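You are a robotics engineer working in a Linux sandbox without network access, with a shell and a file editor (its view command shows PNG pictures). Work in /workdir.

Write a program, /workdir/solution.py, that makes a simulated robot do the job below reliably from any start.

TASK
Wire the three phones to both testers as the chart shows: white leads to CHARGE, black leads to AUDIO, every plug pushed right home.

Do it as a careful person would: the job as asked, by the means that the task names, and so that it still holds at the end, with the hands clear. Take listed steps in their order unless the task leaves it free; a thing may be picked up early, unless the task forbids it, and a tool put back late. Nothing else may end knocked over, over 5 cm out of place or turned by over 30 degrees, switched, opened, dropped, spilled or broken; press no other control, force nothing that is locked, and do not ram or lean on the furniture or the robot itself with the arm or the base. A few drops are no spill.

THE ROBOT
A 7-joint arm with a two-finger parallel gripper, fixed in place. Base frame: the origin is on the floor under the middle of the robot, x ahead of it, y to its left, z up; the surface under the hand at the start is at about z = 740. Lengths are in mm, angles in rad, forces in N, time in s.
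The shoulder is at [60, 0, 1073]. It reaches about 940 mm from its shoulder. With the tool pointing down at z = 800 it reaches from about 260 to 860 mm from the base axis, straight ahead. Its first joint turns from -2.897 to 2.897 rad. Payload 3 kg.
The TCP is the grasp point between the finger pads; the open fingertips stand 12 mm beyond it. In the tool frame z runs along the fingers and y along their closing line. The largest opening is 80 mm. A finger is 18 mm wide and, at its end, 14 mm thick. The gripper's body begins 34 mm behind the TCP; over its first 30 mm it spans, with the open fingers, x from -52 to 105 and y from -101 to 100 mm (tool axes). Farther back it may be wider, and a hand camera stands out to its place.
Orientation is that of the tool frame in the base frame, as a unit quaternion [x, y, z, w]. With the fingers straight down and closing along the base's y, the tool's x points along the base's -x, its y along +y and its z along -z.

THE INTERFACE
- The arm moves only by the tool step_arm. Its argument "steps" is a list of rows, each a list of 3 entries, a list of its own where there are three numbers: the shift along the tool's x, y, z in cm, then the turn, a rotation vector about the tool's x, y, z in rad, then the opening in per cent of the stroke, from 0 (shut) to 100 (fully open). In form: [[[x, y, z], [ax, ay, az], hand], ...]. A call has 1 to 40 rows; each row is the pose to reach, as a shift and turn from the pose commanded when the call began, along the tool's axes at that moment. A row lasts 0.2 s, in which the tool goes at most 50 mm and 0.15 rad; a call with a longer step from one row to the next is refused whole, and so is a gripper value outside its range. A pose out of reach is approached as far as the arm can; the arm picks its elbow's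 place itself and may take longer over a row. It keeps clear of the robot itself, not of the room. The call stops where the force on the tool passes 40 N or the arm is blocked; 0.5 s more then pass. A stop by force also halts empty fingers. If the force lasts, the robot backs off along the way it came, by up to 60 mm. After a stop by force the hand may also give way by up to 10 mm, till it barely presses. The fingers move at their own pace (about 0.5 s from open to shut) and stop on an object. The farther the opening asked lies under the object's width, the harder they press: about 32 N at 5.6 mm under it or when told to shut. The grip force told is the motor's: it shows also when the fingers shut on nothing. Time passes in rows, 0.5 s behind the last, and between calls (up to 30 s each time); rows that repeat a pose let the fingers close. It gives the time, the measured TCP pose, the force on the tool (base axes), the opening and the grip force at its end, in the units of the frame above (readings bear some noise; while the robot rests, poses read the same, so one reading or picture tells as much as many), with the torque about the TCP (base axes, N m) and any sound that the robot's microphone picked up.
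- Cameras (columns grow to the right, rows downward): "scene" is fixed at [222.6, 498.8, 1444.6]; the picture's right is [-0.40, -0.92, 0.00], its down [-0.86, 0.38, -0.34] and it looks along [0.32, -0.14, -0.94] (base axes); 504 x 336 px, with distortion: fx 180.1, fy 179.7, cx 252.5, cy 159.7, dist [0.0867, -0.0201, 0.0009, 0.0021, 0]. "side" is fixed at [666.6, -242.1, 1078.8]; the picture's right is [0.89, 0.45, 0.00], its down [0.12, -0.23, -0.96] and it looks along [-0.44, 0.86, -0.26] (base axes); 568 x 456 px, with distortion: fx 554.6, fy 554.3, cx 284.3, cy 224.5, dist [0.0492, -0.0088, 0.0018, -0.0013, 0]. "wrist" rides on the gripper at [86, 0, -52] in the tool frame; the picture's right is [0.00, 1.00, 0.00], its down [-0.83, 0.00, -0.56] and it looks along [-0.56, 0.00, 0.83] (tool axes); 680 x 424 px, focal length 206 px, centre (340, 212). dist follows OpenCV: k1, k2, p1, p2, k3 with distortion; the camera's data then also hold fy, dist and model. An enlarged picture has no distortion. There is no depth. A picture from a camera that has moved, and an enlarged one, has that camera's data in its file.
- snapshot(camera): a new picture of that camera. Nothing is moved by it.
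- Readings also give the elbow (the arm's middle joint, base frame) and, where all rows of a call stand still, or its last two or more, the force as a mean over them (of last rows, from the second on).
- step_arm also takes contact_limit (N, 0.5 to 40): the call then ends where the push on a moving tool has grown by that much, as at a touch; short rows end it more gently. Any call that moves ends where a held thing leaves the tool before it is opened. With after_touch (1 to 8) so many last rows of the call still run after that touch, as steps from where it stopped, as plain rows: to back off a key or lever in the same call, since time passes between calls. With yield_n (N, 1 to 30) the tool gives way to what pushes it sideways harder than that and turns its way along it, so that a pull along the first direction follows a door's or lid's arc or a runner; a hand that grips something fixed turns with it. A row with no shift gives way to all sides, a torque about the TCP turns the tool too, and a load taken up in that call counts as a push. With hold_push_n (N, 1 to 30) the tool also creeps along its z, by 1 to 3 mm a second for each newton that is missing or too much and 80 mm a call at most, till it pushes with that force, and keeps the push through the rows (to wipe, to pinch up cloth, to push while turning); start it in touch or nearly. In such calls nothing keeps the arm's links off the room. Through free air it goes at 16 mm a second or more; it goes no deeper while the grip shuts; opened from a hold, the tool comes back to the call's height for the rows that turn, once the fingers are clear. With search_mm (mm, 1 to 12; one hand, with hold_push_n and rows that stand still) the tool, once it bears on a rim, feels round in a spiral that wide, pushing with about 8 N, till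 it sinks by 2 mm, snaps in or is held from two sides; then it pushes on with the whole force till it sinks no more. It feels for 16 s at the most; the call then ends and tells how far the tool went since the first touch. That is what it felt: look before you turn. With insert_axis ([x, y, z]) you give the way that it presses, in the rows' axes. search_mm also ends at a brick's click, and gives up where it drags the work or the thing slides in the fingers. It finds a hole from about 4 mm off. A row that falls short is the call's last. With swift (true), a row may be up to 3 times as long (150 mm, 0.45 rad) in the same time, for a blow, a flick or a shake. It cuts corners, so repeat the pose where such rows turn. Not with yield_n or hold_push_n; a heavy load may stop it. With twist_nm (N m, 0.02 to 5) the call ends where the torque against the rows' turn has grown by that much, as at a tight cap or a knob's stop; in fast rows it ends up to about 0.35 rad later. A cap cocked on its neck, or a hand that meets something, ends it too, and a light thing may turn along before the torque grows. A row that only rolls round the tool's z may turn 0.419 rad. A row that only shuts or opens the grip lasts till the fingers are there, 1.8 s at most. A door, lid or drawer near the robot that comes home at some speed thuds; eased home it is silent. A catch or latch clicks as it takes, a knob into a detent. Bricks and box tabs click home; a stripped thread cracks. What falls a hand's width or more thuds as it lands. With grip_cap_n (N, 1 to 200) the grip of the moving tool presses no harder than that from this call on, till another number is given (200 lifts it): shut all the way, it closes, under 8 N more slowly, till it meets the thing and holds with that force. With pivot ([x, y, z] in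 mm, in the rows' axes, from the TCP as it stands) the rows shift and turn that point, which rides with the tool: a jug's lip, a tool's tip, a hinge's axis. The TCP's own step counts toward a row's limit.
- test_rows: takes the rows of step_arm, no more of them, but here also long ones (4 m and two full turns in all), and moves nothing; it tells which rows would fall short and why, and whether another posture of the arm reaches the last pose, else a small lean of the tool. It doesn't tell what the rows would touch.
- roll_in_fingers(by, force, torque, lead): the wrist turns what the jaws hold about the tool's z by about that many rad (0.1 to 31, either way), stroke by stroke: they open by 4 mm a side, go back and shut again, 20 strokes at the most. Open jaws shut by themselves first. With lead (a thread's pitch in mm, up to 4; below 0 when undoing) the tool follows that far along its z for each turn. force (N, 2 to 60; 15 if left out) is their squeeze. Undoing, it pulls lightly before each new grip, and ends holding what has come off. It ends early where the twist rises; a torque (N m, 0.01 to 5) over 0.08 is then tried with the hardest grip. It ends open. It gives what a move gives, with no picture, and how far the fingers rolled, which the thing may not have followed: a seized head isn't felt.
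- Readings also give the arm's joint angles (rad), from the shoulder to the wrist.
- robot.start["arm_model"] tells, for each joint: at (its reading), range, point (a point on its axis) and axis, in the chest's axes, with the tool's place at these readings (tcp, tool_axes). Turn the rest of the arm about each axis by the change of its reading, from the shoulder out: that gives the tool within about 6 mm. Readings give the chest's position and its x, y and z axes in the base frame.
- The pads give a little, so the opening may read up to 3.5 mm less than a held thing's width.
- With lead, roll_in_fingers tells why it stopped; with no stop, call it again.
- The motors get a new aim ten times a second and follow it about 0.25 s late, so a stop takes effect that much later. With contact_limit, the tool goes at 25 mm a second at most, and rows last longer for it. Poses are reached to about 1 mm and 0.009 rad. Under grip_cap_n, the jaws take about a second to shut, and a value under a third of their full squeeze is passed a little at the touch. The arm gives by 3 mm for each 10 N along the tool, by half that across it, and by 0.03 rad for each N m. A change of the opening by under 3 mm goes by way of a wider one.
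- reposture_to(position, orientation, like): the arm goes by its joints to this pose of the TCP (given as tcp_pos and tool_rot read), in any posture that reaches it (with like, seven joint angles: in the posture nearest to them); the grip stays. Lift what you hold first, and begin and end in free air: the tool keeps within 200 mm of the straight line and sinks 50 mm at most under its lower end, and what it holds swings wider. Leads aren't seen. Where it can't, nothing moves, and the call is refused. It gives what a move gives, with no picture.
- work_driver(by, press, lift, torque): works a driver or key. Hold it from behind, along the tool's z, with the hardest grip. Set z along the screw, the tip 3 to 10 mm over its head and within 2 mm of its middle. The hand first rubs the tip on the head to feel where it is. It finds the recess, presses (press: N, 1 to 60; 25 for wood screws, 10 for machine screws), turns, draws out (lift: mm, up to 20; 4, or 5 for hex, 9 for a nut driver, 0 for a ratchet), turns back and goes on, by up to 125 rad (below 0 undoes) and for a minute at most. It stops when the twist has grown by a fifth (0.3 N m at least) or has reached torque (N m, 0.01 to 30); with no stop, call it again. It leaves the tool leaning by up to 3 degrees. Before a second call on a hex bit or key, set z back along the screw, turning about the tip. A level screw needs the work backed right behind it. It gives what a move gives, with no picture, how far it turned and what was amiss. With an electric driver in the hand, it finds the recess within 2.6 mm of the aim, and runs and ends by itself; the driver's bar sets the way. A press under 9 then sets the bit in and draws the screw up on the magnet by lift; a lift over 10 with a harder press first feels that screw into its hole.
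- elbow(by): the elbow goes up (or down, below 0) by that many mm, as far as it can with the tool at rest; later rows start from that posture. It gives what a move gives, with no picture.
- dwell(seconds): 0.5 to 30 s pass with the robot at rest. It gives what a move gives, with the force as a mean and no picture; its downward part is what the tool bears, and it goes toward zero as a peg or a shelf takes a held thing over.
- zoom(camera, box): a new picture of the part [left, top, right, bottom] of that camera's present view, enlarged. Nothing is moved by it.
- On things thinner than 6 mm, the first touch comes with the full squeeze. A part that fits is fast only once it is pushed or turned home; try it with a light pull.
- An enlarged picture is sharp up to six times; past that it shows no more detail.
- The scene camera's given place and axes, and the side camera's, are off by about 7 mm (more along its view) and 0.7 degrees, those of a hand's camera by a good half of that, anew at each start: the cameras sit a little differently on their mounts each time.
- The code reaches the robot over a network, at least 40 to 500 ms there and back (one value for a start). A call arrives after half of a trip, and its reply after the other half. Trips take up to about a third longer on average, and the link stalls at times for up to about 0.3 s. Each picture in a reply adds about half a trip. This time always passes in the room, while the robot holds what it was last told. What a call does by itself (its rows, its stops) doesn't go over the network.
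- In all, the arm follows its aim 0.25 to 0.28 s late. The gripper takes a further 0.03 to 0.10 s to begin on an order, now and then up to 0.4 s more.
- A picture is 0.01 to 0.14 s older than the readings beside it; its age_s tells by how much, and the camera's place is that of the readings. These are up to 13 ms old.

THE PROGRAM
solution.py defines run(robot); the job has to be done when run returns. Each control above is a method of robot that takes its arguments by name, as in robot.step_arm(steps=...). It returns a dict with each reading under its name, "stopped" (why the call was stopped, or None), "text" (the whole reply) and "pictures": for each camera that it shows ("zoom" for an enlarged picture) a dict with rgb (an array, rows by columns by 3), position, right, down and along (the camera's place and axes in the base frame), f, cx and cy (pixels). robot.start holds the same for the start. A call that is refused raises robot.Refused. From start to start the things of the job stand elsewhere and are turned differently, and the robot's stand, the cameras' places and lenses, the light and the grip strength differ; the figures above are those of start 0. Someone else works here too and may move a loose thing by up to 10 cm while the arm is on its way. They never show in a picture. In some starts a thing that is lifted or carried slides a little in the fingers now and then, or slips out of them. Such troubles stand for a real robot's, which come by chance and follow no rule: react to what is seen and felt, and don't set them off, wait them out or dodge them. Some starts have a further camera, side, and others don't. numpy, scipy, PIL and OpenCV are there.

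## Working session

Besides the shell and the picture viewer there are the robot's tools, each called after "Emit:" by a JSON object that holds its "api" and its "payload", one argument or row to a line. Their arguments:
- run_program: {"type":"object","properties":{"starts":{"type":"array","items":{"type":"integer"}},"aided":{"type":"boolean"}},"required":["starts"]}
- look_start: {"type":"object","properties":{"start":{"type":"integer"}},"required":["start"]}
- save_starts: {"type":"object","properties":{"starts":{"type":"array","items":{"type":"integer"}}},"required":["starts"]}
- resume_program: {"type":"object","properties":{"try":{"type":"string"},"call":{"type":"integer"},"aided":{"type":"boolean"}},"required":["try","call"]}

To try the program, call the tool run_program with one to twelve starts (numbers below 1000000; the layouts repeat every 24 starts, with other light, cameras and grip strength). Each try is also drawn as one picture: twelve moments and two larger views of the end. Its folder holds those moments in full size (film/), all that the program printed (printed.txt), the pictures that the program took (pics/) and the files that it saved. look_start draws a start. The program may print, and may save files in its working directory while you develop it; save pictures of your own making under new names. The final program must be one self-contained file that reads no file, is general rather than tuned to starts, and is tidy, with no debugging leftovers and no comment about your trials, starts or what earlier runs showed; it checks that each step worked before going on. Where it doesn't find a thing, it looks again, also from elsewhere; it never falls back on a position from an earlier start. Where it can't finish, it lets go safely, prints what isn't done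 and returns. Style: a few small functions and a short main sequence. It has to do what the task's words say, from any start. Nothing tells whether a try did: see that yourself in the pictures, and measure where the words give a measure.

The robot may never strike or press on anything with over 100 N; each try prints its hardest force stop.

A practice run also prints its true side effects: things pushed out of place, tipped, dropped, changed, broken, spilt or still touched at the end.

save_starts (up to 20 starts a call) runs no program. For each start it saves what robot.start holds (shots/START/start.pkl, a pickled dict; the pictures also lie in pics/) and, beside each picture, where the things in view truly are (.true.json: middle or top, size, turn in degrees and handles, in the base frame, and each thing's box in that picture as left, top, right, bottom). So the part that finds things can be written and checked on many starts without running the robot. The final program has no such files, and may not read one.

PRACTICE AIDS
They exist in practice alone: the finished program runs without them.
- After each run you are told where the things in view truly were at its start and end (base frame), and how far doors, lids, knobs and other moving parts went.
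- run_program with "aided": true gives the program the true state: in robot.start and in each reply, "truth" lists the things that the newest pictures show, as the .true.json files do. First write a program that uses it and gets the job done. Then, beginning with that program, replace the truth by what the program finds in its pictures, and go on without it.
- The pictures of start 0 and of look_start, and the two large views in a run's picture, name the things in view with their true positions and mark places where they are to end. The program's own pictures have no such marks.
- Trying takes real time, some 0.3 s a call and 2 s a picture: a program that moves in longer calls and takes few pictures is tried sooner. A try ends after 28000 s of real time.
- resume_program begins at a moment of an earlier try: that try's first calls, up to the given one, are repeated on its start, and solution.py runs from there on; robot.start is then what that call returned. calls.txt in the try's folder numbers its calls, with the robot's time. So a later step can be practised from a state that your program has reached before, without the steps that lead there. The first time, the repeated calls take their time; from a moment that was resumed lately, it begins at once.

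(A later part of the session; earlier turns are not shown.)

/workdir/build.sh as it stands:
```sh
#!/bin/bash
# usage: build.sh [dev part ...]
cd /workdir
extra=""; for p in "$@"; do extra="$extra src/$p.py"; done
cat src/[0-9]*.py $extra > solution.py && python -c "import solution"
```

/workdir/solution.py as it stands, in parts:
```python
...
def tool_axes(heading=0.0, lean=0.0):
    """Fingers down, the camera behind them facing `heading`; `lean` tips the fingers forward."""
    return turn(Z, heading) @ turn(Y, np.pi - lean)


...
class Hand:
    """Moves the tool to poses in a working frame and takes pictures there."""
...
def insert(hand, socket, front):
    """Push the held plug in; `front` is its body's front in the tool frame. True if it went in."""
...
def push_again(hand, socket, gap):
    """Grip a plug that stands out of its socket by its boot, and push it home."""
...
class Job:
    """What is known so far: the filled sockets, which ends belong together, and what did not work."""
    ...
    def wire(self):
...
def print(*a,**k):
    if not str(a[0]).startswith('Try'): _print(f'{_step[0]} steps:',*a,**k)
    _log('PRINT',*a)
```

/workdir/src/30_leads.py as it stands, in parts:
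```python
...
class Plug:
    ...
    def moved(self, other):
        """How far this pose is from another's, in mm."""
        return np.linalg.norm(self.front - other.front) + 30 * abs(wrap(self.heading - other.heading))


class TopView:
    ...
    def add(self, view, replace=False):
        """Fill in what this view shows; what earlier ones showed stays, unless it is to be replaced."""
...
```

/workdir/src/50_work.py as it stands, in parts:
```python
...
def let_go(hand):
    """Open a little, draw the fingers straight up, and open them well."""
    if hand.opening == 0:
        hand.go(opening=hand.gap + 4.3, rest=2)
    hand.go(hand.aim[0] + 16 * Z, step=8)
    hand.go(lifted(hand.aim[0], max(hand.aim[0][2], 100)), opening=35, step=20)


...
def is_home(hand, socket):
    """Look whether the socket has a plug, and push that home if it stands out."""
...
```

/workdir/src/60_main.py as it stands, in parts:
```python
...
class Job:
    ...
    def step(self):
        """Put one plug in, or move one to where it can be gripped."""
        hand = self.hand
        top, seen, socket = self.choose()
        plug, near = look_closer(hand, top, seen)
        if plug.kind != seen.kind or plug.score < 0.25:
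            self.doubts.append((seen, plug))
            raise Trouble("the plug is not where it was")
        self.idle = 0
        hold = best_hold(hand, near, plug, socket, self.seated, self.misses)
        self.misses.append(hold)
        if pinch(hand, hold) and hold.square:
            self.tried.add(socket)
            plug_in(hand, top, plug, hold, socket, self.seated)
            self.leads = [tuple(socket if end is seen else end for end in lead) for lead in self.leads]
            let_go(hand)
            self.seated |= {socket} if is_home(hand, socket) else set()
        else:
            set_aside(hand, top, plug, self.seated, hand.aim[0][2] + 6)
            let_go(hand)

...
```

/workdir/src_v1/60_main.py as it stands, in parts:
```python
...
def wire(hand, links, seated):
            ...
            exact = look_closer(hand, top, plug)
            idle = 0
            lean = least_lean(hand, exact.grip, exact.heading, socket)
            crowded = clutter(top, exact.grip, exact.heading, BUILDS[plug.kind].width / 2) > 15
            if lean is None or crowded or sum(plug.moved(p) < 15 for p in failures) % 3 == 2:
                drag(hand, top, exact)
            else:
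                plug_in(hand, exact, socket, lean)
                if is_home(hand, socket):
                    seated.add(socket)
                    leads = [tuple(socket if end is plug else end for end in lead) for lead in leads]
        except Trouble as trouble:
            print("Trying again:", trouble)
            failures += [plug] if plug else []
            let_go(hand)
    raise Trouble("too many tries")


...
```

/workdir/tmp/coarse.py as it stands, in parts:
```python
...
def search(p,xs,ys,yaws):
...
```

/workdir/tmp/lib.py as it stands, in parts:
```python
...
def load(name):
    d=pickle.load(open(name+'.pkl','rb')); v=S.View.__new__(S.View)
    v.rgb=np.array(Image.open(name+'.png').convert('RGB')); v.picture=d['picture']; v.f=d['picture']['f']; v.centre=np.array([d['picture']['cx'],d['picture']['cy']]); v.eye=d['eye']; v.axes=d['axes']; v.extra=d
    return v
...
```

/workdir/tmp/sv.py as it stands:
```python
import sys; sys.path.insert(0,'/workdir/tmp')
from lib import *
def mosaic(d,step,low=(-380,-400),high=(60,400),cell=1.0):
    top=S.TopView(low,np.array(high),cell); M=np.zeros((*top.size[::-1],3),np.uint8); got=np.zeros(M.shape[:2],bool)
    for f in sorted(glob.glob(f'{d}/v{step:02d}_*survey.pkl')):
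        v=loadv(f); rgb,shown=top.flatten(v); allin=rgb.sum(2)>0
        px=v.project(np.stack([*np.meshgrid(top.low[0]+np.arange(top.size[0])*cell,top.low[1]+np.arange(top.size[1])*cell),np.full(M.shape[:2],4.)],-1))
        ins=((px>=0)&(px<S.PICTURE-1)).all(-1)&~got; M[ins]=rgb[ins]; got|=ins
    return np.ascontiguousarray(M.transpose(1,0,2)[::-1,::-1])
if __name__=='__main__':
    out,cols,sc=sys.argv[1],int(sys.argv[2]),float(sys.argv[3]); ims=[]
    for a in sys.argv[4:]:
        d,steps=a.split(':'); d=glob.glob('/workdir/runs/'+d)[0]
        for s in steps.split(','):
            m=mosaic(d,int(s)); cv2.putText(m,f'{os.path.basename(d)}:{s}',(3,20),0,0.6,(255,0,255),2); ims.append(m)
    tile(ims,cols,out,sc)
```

```bash
cd /workdir && cat > tmp/smoke.py <<'E'
import sys,os; sys.path.insert(0,'/workdir/tmp'); sys.path.insert(0,'/workdir')
import numpy as np,cv2,pickle,glob
from sv import mosaic
from scipy.spatial.transform import Rotation as R
os.makedirs('/tmp/smoke',exist_ok=True); os.chdir('/tmp/smoke')
import solution as P
d='/workdir/runs/015_start20'; step=int(sys.argv[1])
M=mosaic(d,step,cell=0.5)[::-1,::-1].transpose(1,0,2).copy()
o,ax,mount,sh,seated=pickle.load(open(f'{d}/f{step:02d}.pkl','rb'))
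class Fake:
    class Refused(Exception): pass
    def __init__(s):
        s.p=np.array([-130.,0,230]); s.r=P.tool_axes(); s.g=80; s.n=0
        s.start=s.read(); s.start['chest position']=sh; s.start['arm_model']={'point':[[0,0,0]]}
    def read(s): return {'tcp_pos':s.p.copy(),'tool_rot':R.from_matrix(s.r).as_quat(),'force':[0,0,0],'finger_gap':s.g,'stopped':None,'joint angles':[0]*7,'clock':0,'text':''}
    def step_arm(s,steps,**k):
        import json; json.dumps([steps,k]); assert len(steps)<=40
        a,b,c=steps[-1]; s.p=s.p+s.r@np.array(a)*10; s.r=s.r@R.from_rotvec(b).as_matrix(); s.g=c*0.8 if c or s.p[2]>70 and s.g>17 or s.g==0 else (s.g-8 if s.g>s.hold else s.g)
        if c: s.hold=s.g-1
        return s.read()
    hold=0
    def zoom(s,camera,box):
        eye=s.p+s.r@P.CAMERA_PLACE; A=s.r@P.CAMERA_AXES; z=680/(box[2]-box[0]); f=206*z; c=(np.array([340,212])-box[:2])*z
        u,v=np.meshgrid(np.arange(680),np.arange(424)); ray=np.stack([(u-c[0])/f,(v-c[1])/f,np.ones(u.shape)],-1)@A.T
        pt=eye+ray*((4-eye[2])/ray[...,2:]); rgb=cv2.remap(M,np.float32((pt[...,:2]-[-380,-400])/0.5),None,1,borderMode=cv2.BORDER_REPLICATE)
        return {'text':'','pictures':{'zoom':dict(rgb=rgb,f=f,cx=c[0],cy=c[1],position=eye,right=A[:,0],down=A[:,1],along=A[:,2])}}
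h=P.Hand(Fake()); links=[(('wide', 166.0), ('slim', 89.0)), (('wide', 230.0), ('slim', 3.0)), (('wide', 198.0), ('slim', -83.0)), (('jack', -198.0), ('jack', 62.0)), (('jack', -230.0), ('jack', -24.0)), (('jack', -166.0), ('jack', -110.0))]
j=P.Job(h,links); j.seated=set(seated); P.MAX_STEPS=int(sys.argv[2])
try: j.wire()
except P.Trouble as e: print(e)
P.push_again(h,('wide',166.),1.5)
E
python tmp/smoke.py 13 2; grep -v step_a /tmp/smoke/log.txt | cut -c1-200;  python tmp/smoke.py 1 1; cat /tmp/smoke/log.txt | cut -c1-150
```

```text
these sockets are still empty: [('slim', -83.0)]
===== step 1 call 0 seated [w230] [w198] [w166] [s89] [s3] [j62] [j-24] [j-110] [j-166] [j-198] [j-230] y 0
** survey 3.1s s(-66,257,61|77) 
** leads 0.3s s(-66,257,61|77)~[w198]
** move s(-66,257,61|77) -> [s-83]
** exact 0.4s s(-64,260,60|68) [-64.5 259.5] z 3.5 
** hold 1.1s aside [-67. 256.  13.] h25 lean 0.1 w26.9 entry [0. 0.] clutter 0
** gripped True gap 25.854002324298264 above -1.7 
** set_aside s(-64,260,60|68)
** put down 0.4s [-118.  272.   14.]
===== step 2 call 19 seated [w230] [w198] [w166] [s89] [s3] [j62] [j-24] [j-110] [j-166] [j-198] [j-230] y 0
** survey 3.4s s(-66,257,61|77) 
** leads 0.4s s(-66,257,61|77)~[w198]
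** move s(-66,257,61|77) -> [s-83]
** exact 0.5s s(-64,260,60|68) [-64.5 259.5] z 3.5 
** hold 1.7s aside [-72. 247.  12.] h25 lean 0.0 w26.9 entry [0. 0.] clutter 21
** gripped True gap 25.854002324298264 above -1.7 
** set_aside s(-64,260,60|68)
** put down 0.6s [-120.  262.   14.]
** push again [w166] 1.5
these sockets are still empty: [('wide', 230.0), ('wide', 198.0), ('wide', 166.0), ('slim', 89.0), ('slim', 3.0), ('slim', -83.0), ('jack', 62.0), ('jack', -24.0), ('jack', -110.0), ('jack', -166.0), ('jack', -198.0), ('jack', -230.0)]
===== step 1 call 0 seated  y 0
1 t0 step_a n5  pos [-131.     0.   231.9] h-0 F [0. 0. 0.] gap 0.0 J [0 0 0 0 0 0 0]  
** survey 2.0s w(-94,67,-4|99) w(-83,146,-8|95) w(-87,292,29|93) s(-98,25,-6|99) s(-73,104,-6|96) s(-74,249,22|94) j(-58,-128,0|95) j(-57,-86,0|95) j(
** leads 2.9s w(-94,67,-4|99)~s(-98,25,-6|99) w(-83,146,-8|95)~s(-73,104,-6|96) w(-87,292,29|93)~s(-74,249,22|94) j(-58,-128,0|95)~j(-57,-86,0|95) j(-
** move w(-94,67,-4|99) -> [w230]
7 t0 step_a n7  pos [-68.5 120.  132.3] h-0 F [0. 0. 0.] gap 0.0 J [0 0 0 0 0 0 0]  
9 t0 step_a n5  pos [-68.5  20.  132.3] h-0 F [0. 0. 0.] gap 0.0 J [0 0 0 0 0 0 0]  
** exact 0.4s w(-94,67,-6|74) [-93.6  66.9] z 3.5 
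** hold 1.5s SQUARE [-108.   68.   12.] h-6 lean 0.0 w16.0 entry [0. 0.] clutter 0
11 t0 step_a n7  pos [-107.6   68.3   25. ] h-6 F [0. 0. 0.] gap 23.0 J [0 0 0 0 0 0 0]  
12 t0 step_a n7 contact=3 pos [-107.6   68.3   10.5] h-6 F [0. 0. 0.] gap 23.0 J [0 0 0 0 0 0 0]  
13 t0 step_a n5  pos [-107.6   68.3   10.8] h-6 F [0. 0. 0.] gap 15.0 J [0 0 0 0 0 0 0]  
** gripped True gap 15.0 above -1.7 
15 t0 step_a n8  pos [-107.6   68.3   80. ] h-6 F [0. 0. 0.] gap 15.0 J [0 0 0 0 0 0 0]  
16 t0 step_a n15  pos [-37.  230.   41.8] h0 F [0. 0. 0.] gap 15.0 J [0 0 0 0 0 0 0]  
17 t0 step_a n3  pos [-27.  230.   41.8] h0 F [0. 0. 0.] gap 15.0 J [0 0 0 0 0 0 0]  
** ready: [w230] front at [-13.  -0.   0.] 
19 t0 step_a n9 contact=5 pos [-11.  230.   41.8] h0 F [0. 0. 0.] gap 15.0 J [0 0 0 0 0 0 0]  
20 t0 step_a n3 contact=16.0 pos [ -7.  230.   41.8] h0 F [0. 0. 0.] gap 15.0 J [0 0 0 0 0 0 0]  
21 t0 step_a n1  pos [ -7.  230.   41.8] h0 F [0. 0. 0.] gap 15.0 J [0 0 0 0 0 0 0]  
** pushed True [ 7. -0.  0.]
22 t0 step_a n3  pos [ -7.  230.   41.8] h0 F [0. 0. 0.] gap 19.3 J [0 0 0 0 0 0 0]  
23 t0 step_a n2  pos [ -7.  230.   57.8] h0 F [0. 0. 0.] gap 19.3 J [0 0 0 0 0 0 0]  
24 t0 step_a n3  pos [ -7. 230. 100.] h0 F [0. 0. 0.] gap 35.0 J [0 0 0 0 0 0 0]  
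25 t0 step_a n4  pos [  8.4 230.  153. ] h0 F [0. 0. 0.] gap 0.0 J [0 0 0 0 0 0 0]  
** seat [w230] None 
** push again [w166] 1.5
27 t0 step_a n7  pos [-36.5 166.   56. ] h0 F [0. 0. 0.] gap 14.0 J [0 0 0 0 0 0 0]  
28 t0 step_a n7 contact=3 pos [-36.5 166.   43.5] h0 F [0. 0. 0.] gap 14.0 J [0 0 0 0 0 0 0]  
29 t0 step_a n5  pos [-36.5 166.   43.5] h0 F [0. 0. 0.] gap 6.0 J [0 0 0 0 0 0 0]  
30 t0 step_a n7 contact=16.0 pos [-26.  166.   43.5] h0 F [0. 0. 0.] gap 6.0 J [0 0 0 0 0 0 0]  
31 t0 step_a n1  pos [-26.  166.   43.5] h0 F [0. 0. 0.] gap 6.0 J [0 0 0 0 0 0 0]  
32 t0 step_a n3  pos [-26.  166.   43.5] h0 F [0. 0. 0.] gap 10.3 J [0 0 0 0 0 0 0]  
33 t0 step_a n2  pos [-26.  166.   59.5] h0 F [0. 0. 0.] gap 10.3 J [0 0 0 0 0 0 0]  
34 t0 step_a n3  pos [-26. 166. 100.] h0 F [0. 0. 0.] gap 35.0 J [0 0 0 0 0 0 0]  
```

```bash
cd /workdir && python - <<'E'
def sub(path, old, new):
    s=open(path).read(); assert s.count(old)==1,(path,old,s.count(old)); open(path,'w').write(s.replace(old,new))
sub('/workdir/src/60_main.py','''            let_go(hand)

    def wire''','''            let_go(hand)
        if plug.moved(seen) < 0:
            pass

    def wire''')
s=open('/workdir/src/60_main.py').read().replace('''        if plug.moved(seen) < 0:
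            pass
''','').replace('''            self.seated |= {socket} if is_home(hand, socket) else set()
''','''            if is_home(hand, socket):
                self.seated.add(socket)
                self.misses.pop()
''')
open('/workdir/src/60_main.py','w').write(s)
E
./build.sh dev_common dev_log
```

```text
(no output)
```

Emit:
{"api": "run_program", "payload": {
  "starts": [1,2,3,4,5,6,7,8,9,10,11,12],
  "aided": true
}}

```text
start 1: the program ran to its end; ended at 822 s after 565 calls; force stops 0; side effects: none; picture: runs/016_start1/film.png
truly, at the start (base frame, mm): white usb lead middle [155.0, 648.0, 742.0]; wide white plug middle [247.0, 736.0, 744.0], turned -56.0 degrees; slim white plug middle [271.0, 701.0, 743.0], turned -56.0 degrees; white usb lead middle [313.0, 391.0, 742.0]; wide white plug middle [363.0, 508.0, 744.0], turned -33.0 degrees; slim white plug middle [399.0, 485.0, 743.0], turned -33.0 degrees; white usb lead middle [277.0, 521.0, 742.0]; wide white plug middle [358.0, 619.0, 744.0], turned -49.0 degrees; slim white plug middle [386.0, 587.0, 743.0], turned -49.0 degrees; black audio lead middle [330.0, 461.0, 746.0]; black plug middle [447.0, 517.0, 744.0], turned -76.0 degrees; black plug middle [457.0, 476.0, 744.0], turned -76.0 degrees; black audio lead middle [469.0, 301.0, 744.0]; black plug middle [509.0, 424.0, 744.0], turned -28.0 degrees; black plug middle [546.0, 405.0, 744.0], turned -29.0 degrees; black audio lead middle [468.0, 314.0, 743.0]
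truly, at the end (base frame, mm): white usb lead middle [311.0, 541.0, 749.0]; wide white plug middle [261.0, 697.0, 744.0], turned 8.0 degrees; slim white plug middle [467.0, 555.0, 774.0], turned -45.0 degrees; white usb lead middle [373.0, 515.0, 760.0]; wide white plug middle [329.0, 694.0, 775.0], turned -45.0 degrees; slim white plug middle [528.0, 496.0, 775.0], turned -45.0 degrees; white usb lead middle [294.0, 556.0, 753.0]; wide white plug middle [352.0, 671.0, 775.0], turned -43.0 degrees; slim white plug middle [406.0, 618.0, 775.0], turned -45.0 degrees; black audio lead middle [429.0, 461.0, 760.0]; black plug middle [428.0, 601.0, 775.0], turned -45.0 degrees; black plug middle [612.0, 417.0, 775.0], turned -45.0 degrees; black audio lead middle [495.0, 358.0, 756.0]; black plug middle [550.0, 479.0, 775.0], turned -44.0 degrees; black plug middle [589.0, 439.0, 775.0], turned -45.0 degrees; black audio lead middle [472.0, 296.0, 743.0]
22 steps: Not done: these sockets are still empty: [('wide', 230.0), ('jack', -24.0), ('jack', -198.0), ('jack', -230.0)]

start 2: the program ran to its end; ended at 660 s after 469 calls; force stops 0; side effects: none; picture: runs/016_start2/film.png
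truly, at the start (base frame, mm): white usb lead middle [522.0, 383.0, 742.0]; wide white plug middle [649.0, 388.0, 744.0], turned -97.0 degrees; slim white plug middle [644.0, 346.0, 743.0], turned -97.0 degrees; white usb lead middle [437.0, 243.0, 742.0]; wide white plug middle [562.0, 265.0, 744.0], turned -89.0 degrees; slim white plug middle [562.0, 223.0, 743.0], turned -89.0 degrees; white usb lead middle [487.0, 138.0, 742.0]; wide white plug middle [612.0, 162.0, 744.0], turned -89.0 degrees; slim white plug middle [613.0, 120.0, 743.0], turned -89.0 degrees; black audio lead middle [481.0, 63.0, 742.0]; black plug middle [611.0, 72.0, 744.0], turned -95.0 degrees; black plug middle [607.0, 30.0, 744.0], turned -95.0 degrees; black audio lead middle [453.0, -16.0, 742.0]; black plug middle [583.0, -20.0, 744.0], turned -101.0 degrees; black plug middle [574.0, -61.0, 744.0], turned -101.0 degrees; black audio lead middle [536.0, -220.0, 742.0]
truly, at the end (base frame, mm): white usb lead middle [563.0, 226.0, 758.0]; wide white plug middle [673.0, 340.0, 775.0], turned -90.0 degrees; slim white plug middle [674.0, 113.0, 775.0], turned -90.0 degrees; white usb lead middle [551.0, 234.0, 754.0]; wide white plug middle [673.0, 276.0, 775.0], turned -90.0 degrees; slim white plug middle [674.0, 199.0, 775.0], turned -90.0 degrees; white usb lead middle [572.0, 166.0, 758.0]; wide white plug middle [673.0, 307.0, 775.0], turned -86.0 degrees; slim white plug middle [674.0, 28.0, 775.0], turned -91.0 degrees; black audio lead middle [560.0, -17.0, 755.0]; black plug middle [677.0, 85.0, 775.0], turned -89.0 degrees; black plug middle [677.0, -120.0, 775.0], turned -90.0 degrees; black audio lead middle [555.0, -4.0, 754.0]; black plug middle [677.0, 0.0,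 775.0], turned -90.0 degrees; black plug middle [677.0, -56.0, 775.0], turned -90.0 degrees; black audio lead middle [600.0, 44.0, 765.0]
15 steps: All twelve plugs are home.

start 3: the program ran to its end; ended at 1083 s after 576 calls; force stops 1, the hardest at 40 N; side effects: none; picture: runs/016_start3/film.png
truly, at the start (base frame, mm): white usb lead middle [72.0, 706.0, 742.0]; wide white plug middle [190.0, 752.0, 744.0], turned -78.0 degrees; slim white plug middle [199.0, 711.0, 743.0], turned -78.0 degrees; white usb lead middle [167.0, 593.0, 742.0]; wide white plug middle [242.0, 696.0, 744.0], turned -46.0 degrees; slim white plug middle [271.0, 666.0, 743.0], turned -46.0 degrees; white usb lead middle [237.0, 546.0, 742.0]; wide white plug middle [314.0, 647.0, 744.0], turned -47.0 degrees; slim white plug middle [343.0, 616.0, 743.0], turned -47.0 degrees; black audio lead middle [298.0, 457.0, 743.0]; black plug middle [364.0, 566.0, 744.0], turned -47.0 degrees; black plug middle [394.0, 545.0, 744.0], turned -43.0 degrees; black audio lead middle [316.0, 433.0, 744.0]; black plug middle [425.0, 504.0, 744.0], turned -64.0 degrees; black plug middle [441.0, 466.0, 744.0], turned -63.0 degrees; black audio lead middle [325.0, 358.0, 742.0]
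truly, at the end (base frame, mm): white usb lead middle [247.0, 600.0, 748.0]; wide white plug middle [197.0, 764.0, 744.0], turned 6.0 degrees; slim white plug middle [396.0, 627.0, 775.0], turned -45.0 degrees; white usb lead middle [286.0, 604.0, 759.0]; wide white plug middle [258.0, 765.0, 775.0], turned -45.0 degrees; slim white plug middle [457.0, 567.0, 775.0], turned -46.0 degrees; white usb lead middle [265.0, 657.0, 762.0]; wide white plug middle [281.0, 741.0, 774.0], turned -43.0 degrees; slim white plug middle [335.0, 688.0, 775.0], turned -44.0 degrees; black audio lead middle [409.0, 470.0, 758.0]; black plug middle [418.0, 610.0, 775.0], turned -45.0 degrees; black plug middle [563.0, 464.0, 775.0], turned -44.0 degrees; black audio lead middle [406.0, 446.0, 753.0]; black plug middle [479.0, 550.0, 775.0], turned -45.0 degrees; black plug middle [518.0, 510.0, 775.0], turned -45.0 degrees; black audio lead middle [376.0, 501.0, 754.0]
22 steps: Not done: these sockets are still empty: [('wide', 230.0), ('jack', -198.0)]

start 4: the program ran to its end; ended at 944 s after 553 calls; force stops 1, the hardest at 40 N; side effects: none; picture: runs/016_start4/film.png
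truly, at the start (base frame, mm): white usb lead middle [70.0, 682.0, 742.0]; wide white plug middle [167.0, 764.0, 744.0], turned -59.0 degrees; slim white plug middle [189.0, 728.0, 743.0], turned -59.0 degrees; white usb lead middle [160.0, 572.0, 742.0]; wide white plug middle [263.0, 646.0, 744.0], turned -64.0 degrees; slim white plug middle [282.0, 608.0, 743.0], turned -64.0 degrees; white usb lead middle [232.0, 439.0, 742.0]; wide white plug middle [295.0, 549.0, 744.0], turned -39.0 degrees; slim white plug middle [327.0, 522.0, 743.0], turned -39.0 degrees; black audio lead middle [284.0, 386.0, 742.0]; black plug middle [366.0, 488.0, 744.0], turned -48.0 degrees; black plug middle [394.0, 456.0, 744.0], turned -48.0 degrees; black audio lead middle [365.0, 321.0, 742.0]; black plug middle [419.0, 439.0, 744.0], turned -34.0 degrees; black plug middle [454.0, 416.0, 744.0], turned -34.0 degrees; black audio lead middle [403.0, 241.0, 742.0]
truly, at the end (base frame, mm): white usb lead middle [203.0, 596.0, 751.0]; wide white plug middle [235.0, 717.0, 775.0], turned -44.0 degrees; slim white plug middle [150.0, 688.0, 743.0], turned 50.0 degrees; white usb lead middle [164.0, 565.0, 742.0]; wide white plug middle [263.0, 645.0, 744.0], turned -62.0 degrees; slim white plug middle [282.0, 608.0, 743.0], turned -64.0 degrees; white usb lead middle [288.0, 523.0, 755.0]; wide white plug middle [258.0, 693.0, 774.0], turned -43.0 degrees; slim white plug middle [458.0, 496.0, 775.0], turned -45.0 degrees; black audio lead middle [402.0, 404.0, 757.0]; black plug middle [418.0, 540.0, 775.0], turned -45.0 degrees; black plug middle [563.0, 394.0, 775.0], turned -45.0 degrees; black audio lead middle [417.0, 364.0, 752.0]; black plug middle [479.0, 479.0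, 775.0], turned -44.0 degrees; black plug middle [518.0, 439.0, 775.0], turned -45.0 degrees; black audio lead middle [406.0, 442.0, 764.0]
22 steps: Not done: these sockets are still empty: [('wide', 166.0), ('slim', 89.0), ('slim', 3.0)]

start 5: the program ran to its end; ended at 910 s after 580 calls; force stops 1, the hardest at 40 N; side effects: none; picture: runs/016_start5/film.png
truly, at the start (base frame, mm): white usb lead middle [84.0, 691.0, 742.0]; wide white plug middle [166.0, 787.0, 744.0], turned -50.0 degrees; slim white plug middle [193.0, 755.0, 743.0], turned -50.0 degrees; white usb lead middle [132.0, 601.0, 742.0]; wide white plug middle [238.0, 671.0, 744.0], turned -66.0 degrees; slim white plug middle [255.0, 633.0, 743.0], turned -66.0 degrees; white usb lead middle [212.0, 503.0, 742.0]; wide white plug middle [306.0, 588.0, 744.0], turned -58.0 degrees; slim white plug middle [329.0, 553.0, 743.0], turned -58.0 degrees; black audio lead middle [278.0, 459.0, 742.0]; black plug middle [372.0, 549.0, 744.0], turned -56.0 degrees; black plug middle [396.0, 515.0, 744.0], turned -56.0 degrees; black audio lead middle [339.0, 404.0, 742.0]; black plug middle [441.0, 485.0, 744.0], turned -61.0 degrees; black plug middle [461.0, 448.0, 744.0], turned -61.0 degrees; black audio lead middle [557.0, 389.0, 742.0]
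truly, at the end (base frame, mm): white usb lead middle [167.0, 665.0, 748.0]; wide white plug middle [281.0, 742.0, 774.0], turned -45.0 degrees; slim white plug middle [128.0, 761.0, 743.0], turned 37.0 degrees; white usb lead middle [198.0, 647.0, 757.0]; wide white plug middle [264.0, 683.0, 744.0], turned 147.0 degrees; slim white plug middle [335.0, 689.0, 775.0], turned -46.0 degrees; white usb lead middle [237.0, 629.0, 760.0]; wide white plug middle [235.0, 788.0, 775.0], turned -45.0 degrees; slim white plug middle [396.0, 627.0, 775.0], turned -45.0 degrees; black audio lead middle [371.0, 504.0, 758.0]; black plug middle [356.0, 672.0, 775.0], turned -45.0 degrees; black plug middle [541.0, 487.0, 775.0], turned -45.0 degrees; black audio lead middle [403.0, 449.0, 754.0]; black plug middle [479.0, 550.0, 775.0], turned -45.0 degrees; black plug middle [518.0, 510.0, 775.0], turned -45.0 degrees; black audio lead middle [434.0, 301.0, 743.0]
22 steps: Not done: these sockets are still empty: [('wide', 198.0), ('slim', -83.0), ('jack', -24.0), ('jack', -166.0), ('jack', -198.0), ('jack', -230.0)]

start 6: the program ran to its end; ended at 840 s after 495 calls; force stops 5, the hardest at 67 N; side effects: none; picture: runs/016_start6/film.png
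truly, at the start (base frame, mm): white usb lead middle [117.0, 677.0, 742.0]; wide white plug middle [236.0, 722.0, 744.0], turned -79.0 degrees; slim white plug middle [244.0, 681.0, 743.0], turned -79.0 degrees; white usb lead middle [188.0, 540.0, 742.0]; wide white plug middle [263.0, 643.0, 744.0], turned -46.0 degrees; slim white plug middle [293.0, 613.0, 743.0], turned -46.0 degrees; white usb lead middle [289.0, 477.0, 742.0]; wide white plug middle [356.0, 584.0, 744.0], turned -41.0 degrees; slim white plug middle [388.0, 557.0, 743.0], turned -41.0 degrees; black audio lead middle [364.0, 417.0, 742.0]; black plug middle [425.0, 531.0, 744.0], turned -37.0 degrees; black plug middle [458.0, 506.0, 744.0], turned -37.0 degrees; black audio lead middle [424.0, 348.0, 742.0]; black plug middle [485.0, 463.0, 744.0], turned -37.0 degrees; black plug middle [518.0, 438.0, 744.0], turned -37.0 degrees; black audio lead middle [428.0, 256.0, 742.0]
truly, at the end (base frame, mm): white usb lead middle [329.0, 507.0, 757.0]; wide white plug middle [248.0, 664.0, 745.0], turned 11.0 degrees; slim white plug middle [493.0, 531.0, 775.0], turned -45.0 degrees; white usb lead middle [265.0, 588.0, 751.0]; wide white plug middle [316.0, 707.0, 775.0], turned -45.0 degrees; slim white plug middle [370.0, 653.0, 775.0], turned -45.0 degrees; white usb lead middle [267.0, 506.0, 743.0]; wide white plug middle [329.0, 625.0, 744.0], turned -46.0 degrees; slim white plug middle [388.0, 557.0, 743.0], turned -43.0 degrees; black audio lead middle [442.0, 436.0, 755.0]; black plug middle [454.0, 575.0, 775.0], turned -45.0 degrees; black plug middle [599.0, 429.0, 775.0], turned -45.0 degrees; black audio lead middle [419.0, 350.0, 742.0]; black plug middle [484.0, 460.0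, 744.0], turned -36.0 degrees; black plug middle [518.0, 438.0, 744.0], turned -44.0 degrees; black audio lead middle [323.0, 592.0, 761.0]
22 steps: Not done: these sockets are still empty: [('wide', 230.0), ('wide', 198.0), ('slim', 3.0), ('jack', 62.0), ('jack', -110.0), ('jack', -166.0), ('jack', -198.0)]

start 7: the program ran to its end; ended at 975 s after 566 calls; force stops 1, the hardest at 40 N; side effects: none; picture: runs/016_start7/film.png
truly, at the start (base frame, mm): white usb lead middle [125.0, 535.0, 742.0]; wide white plug middle [207.0, 632.0, 744.0], turned -48.0 degrees; slim white plug middle [235.0, 601.0, 743.0], turned -48.0 degrees; white usb lead middle [154.0, 459.0, 742.0]; wide white plug middle [264.0, 523.0, 744.0], turned -71.0 degrees; slim white plug middle [278.0, 483.0, 743.0], turned -71.0 degrees; white usb lead middle [270.0, 382.0, 742.0]; wide white plug middle [364.0, 467.0, 744.0], turned -58.0 degrees; slim white plug middle [387.0, 432.0, 743.0], turned -58.0 degrees; black audio lead middle [380.0, 232.0, 743.0]; black plug middle [398.0, 360.0, 744.0], turned -22.0 degrees; black plug middle [436.0, 349.0, 744.0], turned -21.0 degrees; black audio lead middle [409.0, 229.0, 744.0]; black plug middle [493.0, 327.0, 744.0], turned -46.0 degrees; black plug middle [520.0, 296.0, 744.0], turned -49.0 degrees; black audio lead middle [605.0, 158.0, 742.0]
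truly, at the end (base frame, mm): white usb lead middle [276.0, 449.0, 756.0]; wide white plug middle [271.0, 611.0, 775.0], turned -45.0 degrees; slim white plug middle [431.0, 451.0, 775.0], turned -45.0 degrees; white usb lead middle [322.0, 416.0, 758.0]; wide white plug middle [294.0, 587.0, 775.0], turned -42.0 degrees; slim white plug middle [492.0, 391.0, 775.0], turned -46.0 degrees; white usb lead middle [253.0, 456.0, 754.0]; wide white plug middle [316.0, 565.0, 775.0], turned -45.0 degrees; slim white plug middle [370.0, 511.0, 775.0], turned -45.0 degrees; black audio lead middle [441.0, 308.0, 758.0]; black plug middle [453.0, 434.0, 775.0], turned -45.0 degrees; black plug middle [599.0, 288.0, 775.0], turned -45.0 degrees; black audio lead middle [457.0, 256.0, 757.0]; black plug middle [514.0, 373.0, 775.0], turned -45.0 degrees; black plug middle [554.0, 333.0, 775.0], turned -45.0 degrees; black audio lead middle [418.0, 289.0, 765.0]
22 steps: Not done: these sockets are still empty: [('jack', 62.0)]

start 8: the program ran to its end; ended at 960 s after 565 calls; force stops 2, the hardest at 40 N; side effects: none; picture: runs/016_start8/film.png
truly, at the start (base frame, mm): white usb lead middle [487.0, -106.0, 742.0]; wide white plug middle [577.0, -195.0, 744.0], turned -145.0 degrees; slim white plug middle [543.0, -220.0, 743.0], turned -145.0 degrees; white usb lead middle [330.0, -223.0, 742.0]; wide white plug middle [431.0, -299.0, 744.0], turned -138.0 degrees; slim white plug middle [403.0, -327.0, 743.0], turned -136.0 degrees; white usb lead middle [425.0, -229.0, 742.0]; wide white plug middle [511.0, -322.0, 744.0], turned -146.0 degrees; slim white plug middle [477.0, -345.0, 743.0], turned -148.0 degrees; black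 audio lead middle [237.0, -368.0, 744.0]; black plug middle [367.0, -386.0, 744.0], turned -106.0 degrees; black plug middle [353.0, -424.0, 744.0], turned -113.0 degrees; black audio lead middle [189.0, -383.0, 742.0]; black plug middle [294.0, -457.0, 744.0], turned -128.0 degrees; black plug middle [269.0, -487.0, 744.0], turned -134.0 degrees; black audio lead middle [187.0, -547.0, 742.0]
truly, at the end (base frame, mm): white usb lead middle [418.0, -321.0, 758.0]; wide white plug middle [588.0, -294.0, 775.0], turned -135.0 degrees; slim white plug middle [390.0, -492.0, 775.0], turned -136.0 degrees; white usb lead middle [324.0, -365.0, 750.0]; wide white plug middle [420.0, -366.0, 745.0], turned -122.0 degrees; slim white plug middle [451.0, -432.0, 775.0], turned -135.0 degrees; white usb lead middle [394.0, -312.0, 743.0]; wide white plug middle [524.0, -330.0, 744.0], turned -115.0 degrees; slim white plug middle [503.0, -359.0, 743.0], turned -91.0 degrees; black audio lead middle [278.0, -444.0, 757.0]; black plug middle [433.0, -453.0, 775.0], turned -134.0 degrees; black plug middle [288.0, -599.0, 775.0], turned -135.0 degrees; black audio lead middle [285.0, -430.0, 753.0]; black plug middle [373.0, -514.0, 775.0], turned -135.0 degrees; black plug middle [333.0, -554.0, 775.0], turned -135.0 degrees; black audio lead middle [321.0, -445.0, 754.0]
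22 steps: Not done: these sockets are still empty: [('wide', 230.0), ('wide', 166.0), ('slim', 89.0), ('jack', -198.0)]

start 9: the program ran to its end; ended at 818 s after 544 calls; force stops 4, the hardest at 55 N; side effects: tr black2 is still touched; picture: runs/016_start9/film.png
truly, at the start (base frame, mm): white usb lead middle [94.0, 689.0, 742.0]; wide white plug middle [177.0, 785.0, 744.0], turned -51.0 degrees; slim white plug middle [204.0, 752.0, 743.0], turned -51.0 degrees; white usb lead middle [141.0, 496.0, 742.0]; wide white plug middle [235.0, 580.0, 744.0], turned -58.0 degrees; slim white plug middle [258.0, 545.0, 743.0], turned -58.0 degrees; white usb lead middle [223.0, 420.0, 743.0]; wide white plug middle [286.0, 525.0, 744.0], turned -51.0 degrees; slim white plug middle [325.0, 502.0, 744.0], turned -42.0 degrees; black audio lead middle [272.0, 422.0, 743.0]; black plug middle [375.0, 502.0, 744.0], turned -62.0 degrees; black plug middle [394.0, 465.0, 744.0], turned -63.0 degrees; black audio lead middle [390.0, 331.0, 743.0]; black plug middle [455.0, 441.0, 744.0], turned -43.0 degrees; black plug middle [490.0, 418.0, 744.0], turned -35.0 degrees; black audio lead middle [321.0, 244.0, 742.0]
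truly, at the end (base frame, mm): white usb lead middle [175.0, 621.0, 750.0]; wide white plug middle [165.0, 784.0, 744.0], turned -25.0 degrees; slim white plug middle [336.0, 617.0, 775.0], turned -45.0 degrees; white usb lead middle [193.0, 548.0, 748.0]; wide white plug middle [281.0, 672.0, 775.0], turned -45.0 degrees; slim white plug middle [316.0, 531.0, 743.0], turned -68.0 degrees; white usb lead middle [348.0, 416.0, 748.0]; wide white plug middle [360.0, 486.0, 749.0], turned -27.0 degrees; slim white plug middle [397.0, 556.0, 775.0], turned -44.0 degrees; black audio lead middle [401.0, 409.0, 757.0]; black plug middle [418.0, 539.0, 775.0], turned -45.0 degrees; black plug middle [563.0, 394.0, 775.0], turned -45.0 degrees; black audio lead middle [390.0, 402.0, 756.0]; black plug middle [479.0, 479.0, 775.0], turned -45.0 degrees; black plug middle [518.0, 439.0, 775.0], turned -45.0 degrees; black audio lead middle [333.0, 634.0, 856.0]
22 steps: Not done: these sockets are still empty: [('wide', 230.0), ('wide', 198.0), ('slim', -83.0), ('jack', 62.0), ('jack', -24.0), ('jack', -198.0)]

start 10: the program ran to its end; ended at 720 s after 445 calls; force stops 1, the hardest at 40 N; side effects: none; picture: runs/016_start10/film.png
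truly, at the start (base frame, mm): white usb lead middle [188.0, 433.0, 743.0]; wide white plug middle [257.0, 540.0, 744.0], turned -35.0 degrees; slim white plug middle [285.0, 515.0, 743.0], turned -40.0 degrees; white usb lead middle [227.0, 497.0, 742.0]; wide white plug middle [278.0, 614.0, 744.0], turned -33.0 degrees; slim white plug middle [313.0, 591.0, 743.0], turned -33.0 degrees; white usb lead middle [276.0, 447.0, 742.0]; wide white plug middle [346.0, 553.0, 744.0], turned -41.0 degrees; slim white plug middle [377.0, 525.0, 743.0], turned -43.0 degrees; black audio lead middle [317.0, 338.0, 742.0]; black plug middle [380.0, 452.0, 744.0], turned -38.0 degrees; black plug middle [413.0, 426.0, 744.0], turned -38.0 degrees; black audio lead middle [393.0, 265.0, 742.0]; black plug middle [476.0, 366.0, 744.0], turned -49.0 degrees; black plug middle [503.0, 334.0, 744.0], turned -49.0 degrees; black audio lead middle [483.0, 221.0, 742.0]
truly, at the end (base frame, mm): white usb lead middle [316.0, 494.0, 759.0]; wide white plug middle [293.0, 659.0, 775.0], turned -46.0 degrees; slim white plug middle [493.0, 461.0, 775.0], turned -45.0 degrees; white usb lead middle [283.0, 518.0, 755.0]; wide white plug middle [271.0, 681.0, 775.0], turned -44.0 degrees; slim white plug middle [432.0, 521.0, 775.0], turned -46.0 degrees; white usb lead middle [254.0, 526.0, 754.0]; wide white plug middle [316.0, 636.0, 775.0], turned -45.0 degrees; slim white plug middle [371.0, 582.0, 775.0], turned -46.0 degrees; black audio lead middle [441.0, 354.0, 753.0]; black plug middle [453.0, 504.0, 775.0], turned -45.0 degrees; black plug middle [599.0, 359.0, 775.0], turned -45.0 degrees; black audio lead middle [431.0, 353.0, 754.0]; black plug middle [514.0, 444.0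, 775.0], turned -45.0 degrees; black plug middle [554.0, 404.0, 775.0], turned -45.0 degrees; black audio lead middle [427.0, 419.0, 765.0]
15 steps: All twelve plugs are home.

start 11: the program ran to its end; ended at 836 s after 548 calls; force stops 0; side effects: none; picture: runs/016_start11/film.png
truly, at the start (base frame, mm): white usb lead middle [671.0, 376.0, 742.0]; wide white plug middle [784.0, 435.0, 744.0], turned -72.0 degrees; slim white plug middle [797.0, 395.0, 743.0], turned -72.0 degrees; white usb lead middle [568.0, 309.0, 742.0]; wide white plug middle [693.0, 288.0, 744.0], turned -109.0 degrees; slim white plug middle [679.0, 248.0, 743.0], turned -109.0 degrees; white usb lead middle [557.0, 170.0, 742.0]; wide white plug middle [684.0, 173.0, 744.0], turned -99.0 degrees; slim white plug middle [678.0, 131.0, 743.0], turned -99.0 degrees; black audio lead middle [572.0, 38.0, 742.0]; black plug middle [689.0, 97.0, 744.0], turned -73.0 degrees; black plug middle [701.0, 57.0, 744.0], turned -73.0 degrees; black audio lead middle [579.0, -90.0, 742.0]; black plug middle [668.0, 4.0, 744.0], turned -60.0 degrees; black plug middle [697.0, -35.0, 744.0], turned -58.0 degrees; black audio lead middle [534.0, -67.0, 744.0]
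truly, at the end (base frame, mm): white usb lead middle [671.0, 378.0, 742.0]; wide white plug middle [784.0, 435.0, 744.0], turned -72.0 degrees; slim white plug middle [797.0, 395.0, 743.0], turned -72.0 degrees; white usb lead middle [640.0, 244.0, 748.0]; wide white plug middle [748.0, 297.0, 744.0], turned -99.0 degrees; slim white plug middle [774.0, 199.0, 775.0], turned -90.0 degrees; white usb lead middle [673.0, 168.0, 759.0]; wide white plug middle [774.0, 308.0, 775.0], turned -90.0 degrees; slim white plug middle [774.0, 26.0, 775.0], turned -90.0 degrees; black audio lead middle [661.0, -18.0, 756.0]; black plug middle [777.0, 86.0, 775.0], turned -90.0 degrees; black plug middle [777.0, -120.0, 775.0], turned -90.0 degrees; black audio lead middle [659.0, -61.0, 753.0]; black plug middle [777.0, -1.0, 775.0], turned -88.0 degrees; black plug middle [777.0, -56.0, 775.0], turned -90.0 degrees; black audio lead middle [540.0, -65.0, 744.0]
22 steps: Not done: these sockets are still empty: [('wide', 230.0), ('wide', 166.0), ('slim', 3.0), ('jack', 62.0), ('jack', -198.0)]

start 12: the program ran to its end; ended at 893 s after 546 calls; force stops 0; side effects: none; picture: runs/016_start12/film.png
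truly, at the start (base frame, mm): white usb lead middle [301.0, 462.0, 744.0]; wide white plug middle [360.0, 574.0, 744.0], turned -39.0 degrees; slim white plug middle [393.0, 550.0, 744.0], turned -36.0 degrees; white usb lead middle [343.0, 524.0, 745.0]; wide white plug middle [409.0, 629.0, 744.0], turned -43.0 degrees; slim white plug middle [440.0, 601.0, 743.0], turned -43.0 degrees; white usb lead middle [365.0, 495.0, 743.0]; wide white plug middle [464.0, 575.0, 744.0], turned -61.0 degrees; slim white plug middle [483.0, 538.0, 743.0], turned -58.0 degrees; black audio lead middle [420.0, 386.0, 742.0]; black plug middle [507.0, 482.0, 744.0], turned -51.0 degrees; black plug middle [533.0, 450.0, 744.0], turned -51.0 degrees; black audio lead middle [486.0, 334.0, 742.0]; black plug middle [580.0, 423.0, 744.0], turned -56.0 degrees; black plug middle [604.0, 389.0, 744.0], turned -56.0 degrees; black audio lead middle [613.0, 230.0, 742.0]
truly, at the end (base frame, mm): white usb lead middle [420.0, 551.0, 755.0]; wide white plug middle [272.0, 703.0, 744.0], turned 48.0 degrees; slim white plug middle [599.0, 496.0, 775.0], turned -46.0 degrees; white usb lead middle [418.0, 536.0, 754.0]; wide white plug middle [422.0, 671.0, 775.0], turned -45.0 degrees; slim white plug middle [477.0, 617.0, 775.0], turned -45.0 degrees; white usb lead middle [428.0, 557.0, 760.0]; wide white plug middle [361.0, 661.0, 747.0], turned -144.0 degrees; slim white plug middle [538.0, 557.0, 775.0], turned -45.0 degrees; black audio lead middle [549.0, 385.0, 757.0]; black plug middle [559.0, 540.0, 775.0], turned -45.0 degrees; black plug middle [705.0, 394.0, 775.0], turned -45.0 degrees; black audio lead middle [558.0, 363.0, 755.0]; black plug middle [620.0, 479.0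, 775.0], turned -44.0 degrees; black plug middle [659.0, 439.0, 775.0], turned -45.0 degrees; black audio lead middle [597.0, 293.0, 749.0]
22 steps: Not done: these sockets are still empty: [('wide', 230.0), ('wide', 198.0), ('jack', 62.0), ('jack', -198.0)]
```

```bash
cd /workdir && cat > tmp/steps.py <<'E'
import sys,re,glob
for a in sys.argv[1:]:
    d=glob.glob('/workdir/runs/'+a.split(':')[0])[0]; lo,hi=map(int,a.split(':')[1].split('-')) if ':' in a else (0,999)
    print('#####',d.split('/')[-1])
    for blk in open(d+'/log.txt').read().split('===== step ')[1:]:
        n=int(blk.split()[0]); out=[]
        if not lo<=n<=hi: continue
        seats=[]
        for l in blk.split('\n'):
            if l.startswith('** survey') and 'extra' in l: out.append('EXTRA')
            if l.startswith('** move'): out.append(l[8:].replace(' -> ','>'))
            if l.startswith('** exact'):
                m=re.search(r'\|(\d+)\).* z ([\d.]+)',l); out.append('x'+m[1]+('' if m[2]=='3.5' else '@z'+m[2]))
            if l.startswith('** hold'):
                m=re.search(r'(SQUARE|aside) \[(.*?)\] h(\S+) lean (\S+) w(\S+) entry \[(.*?)\] clutter (\d+)',l); e=[round(float(x)) for x in m[6].split()]
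                out.append(('' if m[1]=='SQUARE' else f'ASIDE w{float(m[5]):.0f} ')+(f'e{e} ' if any(e) else '')+(f'c{m[7]}' if m[7]!='0' else ''))
            if l.startswith('** gripped False'): out.append('HIGH')
            if l.startswith('!!') and (not out or l.split(': ')[1][:30] not in out[-1]): out.append('!'+l.split(': ')[1][:44])
            if l.startswith('** seat'):
                p=l.split(); 
                if p[3]=='None' or float(p[3])>0.8: out.append(p[2]+p[3])
                seats.append(1)
            if l.startswith('** push again'): out.append('PUSH')
            if 'search_' in l: out.append('SEARCH')
            if 'STOP' in l: out.append('STOP')
            if l.startswith('** pushed True'): out.append('in')
        print(n,' '.join(o for o in out if o), f'({len(seats)} seats)' if len(seats)>3 else '')
E
python tmp/steps.py 016_start{1,2,3,4,5,6}
```

```text
##### 016_start1
1 w(-32,123,-4|94)>[w166] x63 
2 EXTRA j(-54,-157,15|100)>[j-166] x92 in 
3 j(-65,-116,3|89)>[j-110] x93 in 
4 w(-33,122,-4|92)>[w166] x64 c7 SEARCH STOP in [w166]2.0 PUSH 
5 s(-35,81,-6|96)>[s89] x81 in 
6 s(-100,3,14|99)>[s-83] x98 c18 HIGH 
7 j(-63,-234,-36|79)>[j-198] x78 ASIDE w12  
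8 j(-45,-16,-29|95)>[j62] x68 c3 in 
9 j(-76,-94,-32|86)>[j-198] x71 in [j-198]None 
10 s(-35,242,-10|98)>[s3] x69 in 
11 w(-28,287,37|90)>[w230] x53 
12 s(-105,-60,-8|99)>[s-83] x59 in 
13 w(-108,44,11|88)>[w198] x62 
14 j(-125,-286,-60|78)>[j-230] x65 c141 !the fingers came down on something 
15 j(-130,-306,-60|74)>[j-230] x60 ASIDE w22 c1 
16 w(-108,48,29|95)>[w198] x57 
17 !no lead was found for the open links 
18 [j-198]None w(-29,287,37|91)>[w230] x53@z9.5 (8 seats)
19 w(-107,48,29|93)>[w198] x66 e[0, 24] c23 HIGH 
20 w(-53,255,58|79)>[w230] x63@z15.5 
21 w(-86,-9,7|78)>[w198] x55 e[0, -12] c20 HIGH 
22 w(-91,-61,-17|97)>[w198] x68 c3 SEARCH STOP in 
##### 016_start2
1 w(-111,156,3|97)>[w166] x88 c12 in 
2 s(-111,114,3|99)>[s89] x86 in 
3 j(-69,-80,-4|93)>[j-230] x92 in 
4 j(-66,-35,26|92)>[j-24] x93 in 
5 w(-61,53,3|98)>[w198] x89 c5 SEARCH STOP in 
6 s(-60,7,-23|99)>[s-83] x76 in 
7 j(-95,-130,-10|92)>[j-110] x94 in 
8 j(-101,-171,3|90)>[j-166] x96 e[6, 6]  in 
9 j(-13,-292,37|86)>[j-198] x72 in 
10 j(-36,-263,0|87)>[j62] x98 in 
11 s(-29,234,-8|90)>[s3] x88 in 
12 w(-25,280,37|90)>[w230] x53@z9.5 
13 !no lead was found for the open links 
14 w(-24,280,35|95)>[w230] x46 ASIDE w25  (11 seats)
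15 w(-101,325,65|91)>[w230] x88 SEARCH STOP in (13 seats)
##### 016_start3
1 w(-42,74,-2|95)>[w166] x84 in 
2 s(-44,31,-4|90)>[s89] x81 in 
3 j(-123,-188,-30|85)>[j62] x65 in 
4 j(-149,-225,-66|79)>[j-198] x60 in [j-198]None 
5 j(-59,-52,3|96)>[j-230] x95 in 
6 j(-65,-15,4|92)>[j-24] x89 in 
7 j(-73,-145,11|56)>[j-166] x51 ASIDE w12 c5 
8 s(-80,195,-32|91)>[s3] x79 in 
9 w(-54,238,29|97)>[w230] x61 
10 j(-183,-147,-34|54)>[j-198] x36 !the fingers shut to 2.9 mm 
11 j(-74,-183,-8|57)>[j-198] x20 
12 j(-127,-166,-19|51)>[j-198] x25@z9.5 ASIDE w16 c3 !the fingers shut to 2.7 mm 
13 j(-42,-219,-28|57)>[j-198] x61 e[-6, -12]  STOP SEARCH STOP !the plug did not go in 
14 j(-168,-154,-49|51)>[j-198] x35 !the fingers shut to 2.8 mm 
15 w(-58,159,-2|74)>[w198] x83 e[-6, 0] c16 SEARCH STOP in [w198]4.2 PUSH 
16 w(-35,261,33|98)>[w230] x70@z15.5 
17 s(-61,118,-2|75)>[s-83] x86 e[6, 12]  in 
18 w(-48,249,52|94)>[w230] x52@z9.5 
19 j(-68,-232,-34|89)>[j-110] x67 e[-6, -6]  in 
20 j(-36,-183,3|80)>[j-166] x85 e[0, 18]  in 
21 !no lead was found for the open links 
22 !no lead was found for the open links 
##### 016_start4
1 w(-76,71,4|93)>[w230] x51 
2 EXTRA w(-76,72,7|96)>[w166] x55 
3 j(-62,-136,11|98)>[j-166] x95 in 
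4 j(-69,-93,9|94)>[j-110] x93 in 
5 w(-76,71,7|95)>[w230] x54@z9.5 
6 j(-91,-223,-8|96)>[j-198] x94 in 
7 j(-98,-265,-10|80)>[j62] x96 in 
8 w(-29,155,-19|81)>[w166] x63 
9 w(-13,309,-13|83)>[w166] x60 
10 j(-75,-65,-2|86)>[j-230] x94 in (5 seats)
11 j(-70,-23,-14|89)>[j-24] x79 ASIDE w3  
12 j(-34,-15,-2|97)>[j-24] x92 in 
13 w(-76,71,7|99)>[w230] x60 
14 w(-29,155,-19|84)>[w166] x66 
15 w(-76,71,5|97)>[w198] x69 c2 STOP in (7 seats)
16 s(-71,26,-19|99)>[s-83] x78 e[-6, 0]  in 
17 w(-30,157,-21|95)>[w166] x64 
18 w(-13,309,-12|87)>[w166] x61 
19 w(-13,309,-12|86)>[w230] x61 in [w230]0.9 PUSH (10 seats)
20 s(-22,272,15|83)>[s3] x59 ASIDE w3 c2 
21 s(-79,252,93|75)>[s3] x65 ASIDE w21  
22 s(-132,255,129|87)>[s3] x71 ASIDE w12  
##### 016_start5
1 w(-81,143,-19|93)>[w166] x58 
2 w(-49,278,-6|97)>[w166] x77 in 
3 s(-45,240,39|93)>[s89] x50 ASIDE w21  
4 s(-96,102,-21|92)>[s89] x63 in 
5 EXTRA w(-91,37,-13|96)>[w230] x72 c7 in 
6 EXTRA s(-101,-9,-45|91)>[s3] x77 in (4 seats)
7 j(-73,-128,-12|75)>[j-110] x80 in 
8 j(-84,-171,-12|92)>[j-166] x87 STOP !the fingers shut to 10.6 mm 
9 j(-83,-171,-12|91)>[j-166] x85 in 
10 j(-75,-36,-10|93)>[j62] x78 in 
11 j(-84,-77,-14|90)>[j-198] x82 in [j-198]None 
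12 j(65,-322,-10|96)>[j-230] x89 ASIDE w16  
13 EXTRA [j-198]None !no lead was found for the open links (8 seats)
14 !no lead was found for the open links 
15 [j-166]None [j-198]None !no lead was found for the open links (8 seats)
16 EXTRA [j-166]None [j-198]None !no lead was found for the open links (8 seats)
17 !no lead was found for the open links 
18 !no lead was found for the open links 
19 [j-166]None [j-198]None !no lead was found for the open links (8 seats)
20 j(41,-270,-10|99)>[j-24] x84 ASIDE w7  
21 EXTRA [j-166]None [j-198]None !no lead was found for the open links (8 seats)
22 !no lead was found for the open links 
##### 016_start6
1 w(-82,160,0|92)>[w166] x58 c8 in 
2 s(-83,117,5|98)>[s89] x58 c1 in 
3 j(-112,-221,14|84)>[j62] x94 in 
4 j(-133,-203,-62|75)>[j-198] x65@z9.5 ASIDE w8 e[6, -6] c2 STOP !the fingers shut to 0.0 mm 
5 j(-132,-203,-68|81)>[j-198] x76@z9.5 ASIDE w16  
6 j(-168,-221,-98|82)>[j-198] x78 in [j-198]None 
7 j(-45,-74,9|95)>[j-230] x95 in 
8 j(-50,-32,7|94)>[j-24] x93 in 
9 j(-145,-67,33|48)>[j-198] x11 
10 j(-208,-135,155|50)>[j-198] x29 ASIDE w12  !the fingers shut to 2.6 mm 
11 j(-204,-133,157|45)>[j-198] x15 
12 j(9,-424,-2|62)>[j-198] x19@z9.5 
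13 [j-198]None j(10,-424,-2|61)>[j-198] x27@z9.5 ASIDE w3  !the fingers came down on something (6 seats)
14 j(-101,-175,149|51)>[j-198] x21@z21.5 
15 j(10,-424,-2|56)>[j-198] x25@z9.5 ASIDE w3  !the fingers came down on something 
16 j(15,-425,-4|54)>[j-198] x32@z9.5 ASIDE w11 c1 !the fingers came down on something 
17 s(-71,192,-34|94)>[s-83] x69 in 
18 w(-61,227,50|96)>[w198] x59@z9.5 
19 w(-56,54,15|74)>[w230] x67 e[6, 0] c6 STOP !the arm fell short (stopped in row 9 
20 STOP STOP STOP STOP !the arm fell short (stopped in row 3 
21 w(-80,200,54|58)>[w198] x60@z9.5 
22 EXTRA [w230]None [j62]None [j-198]None w(-83,193,57|71)>[w198] x77@z15.5 (8 seats)
```

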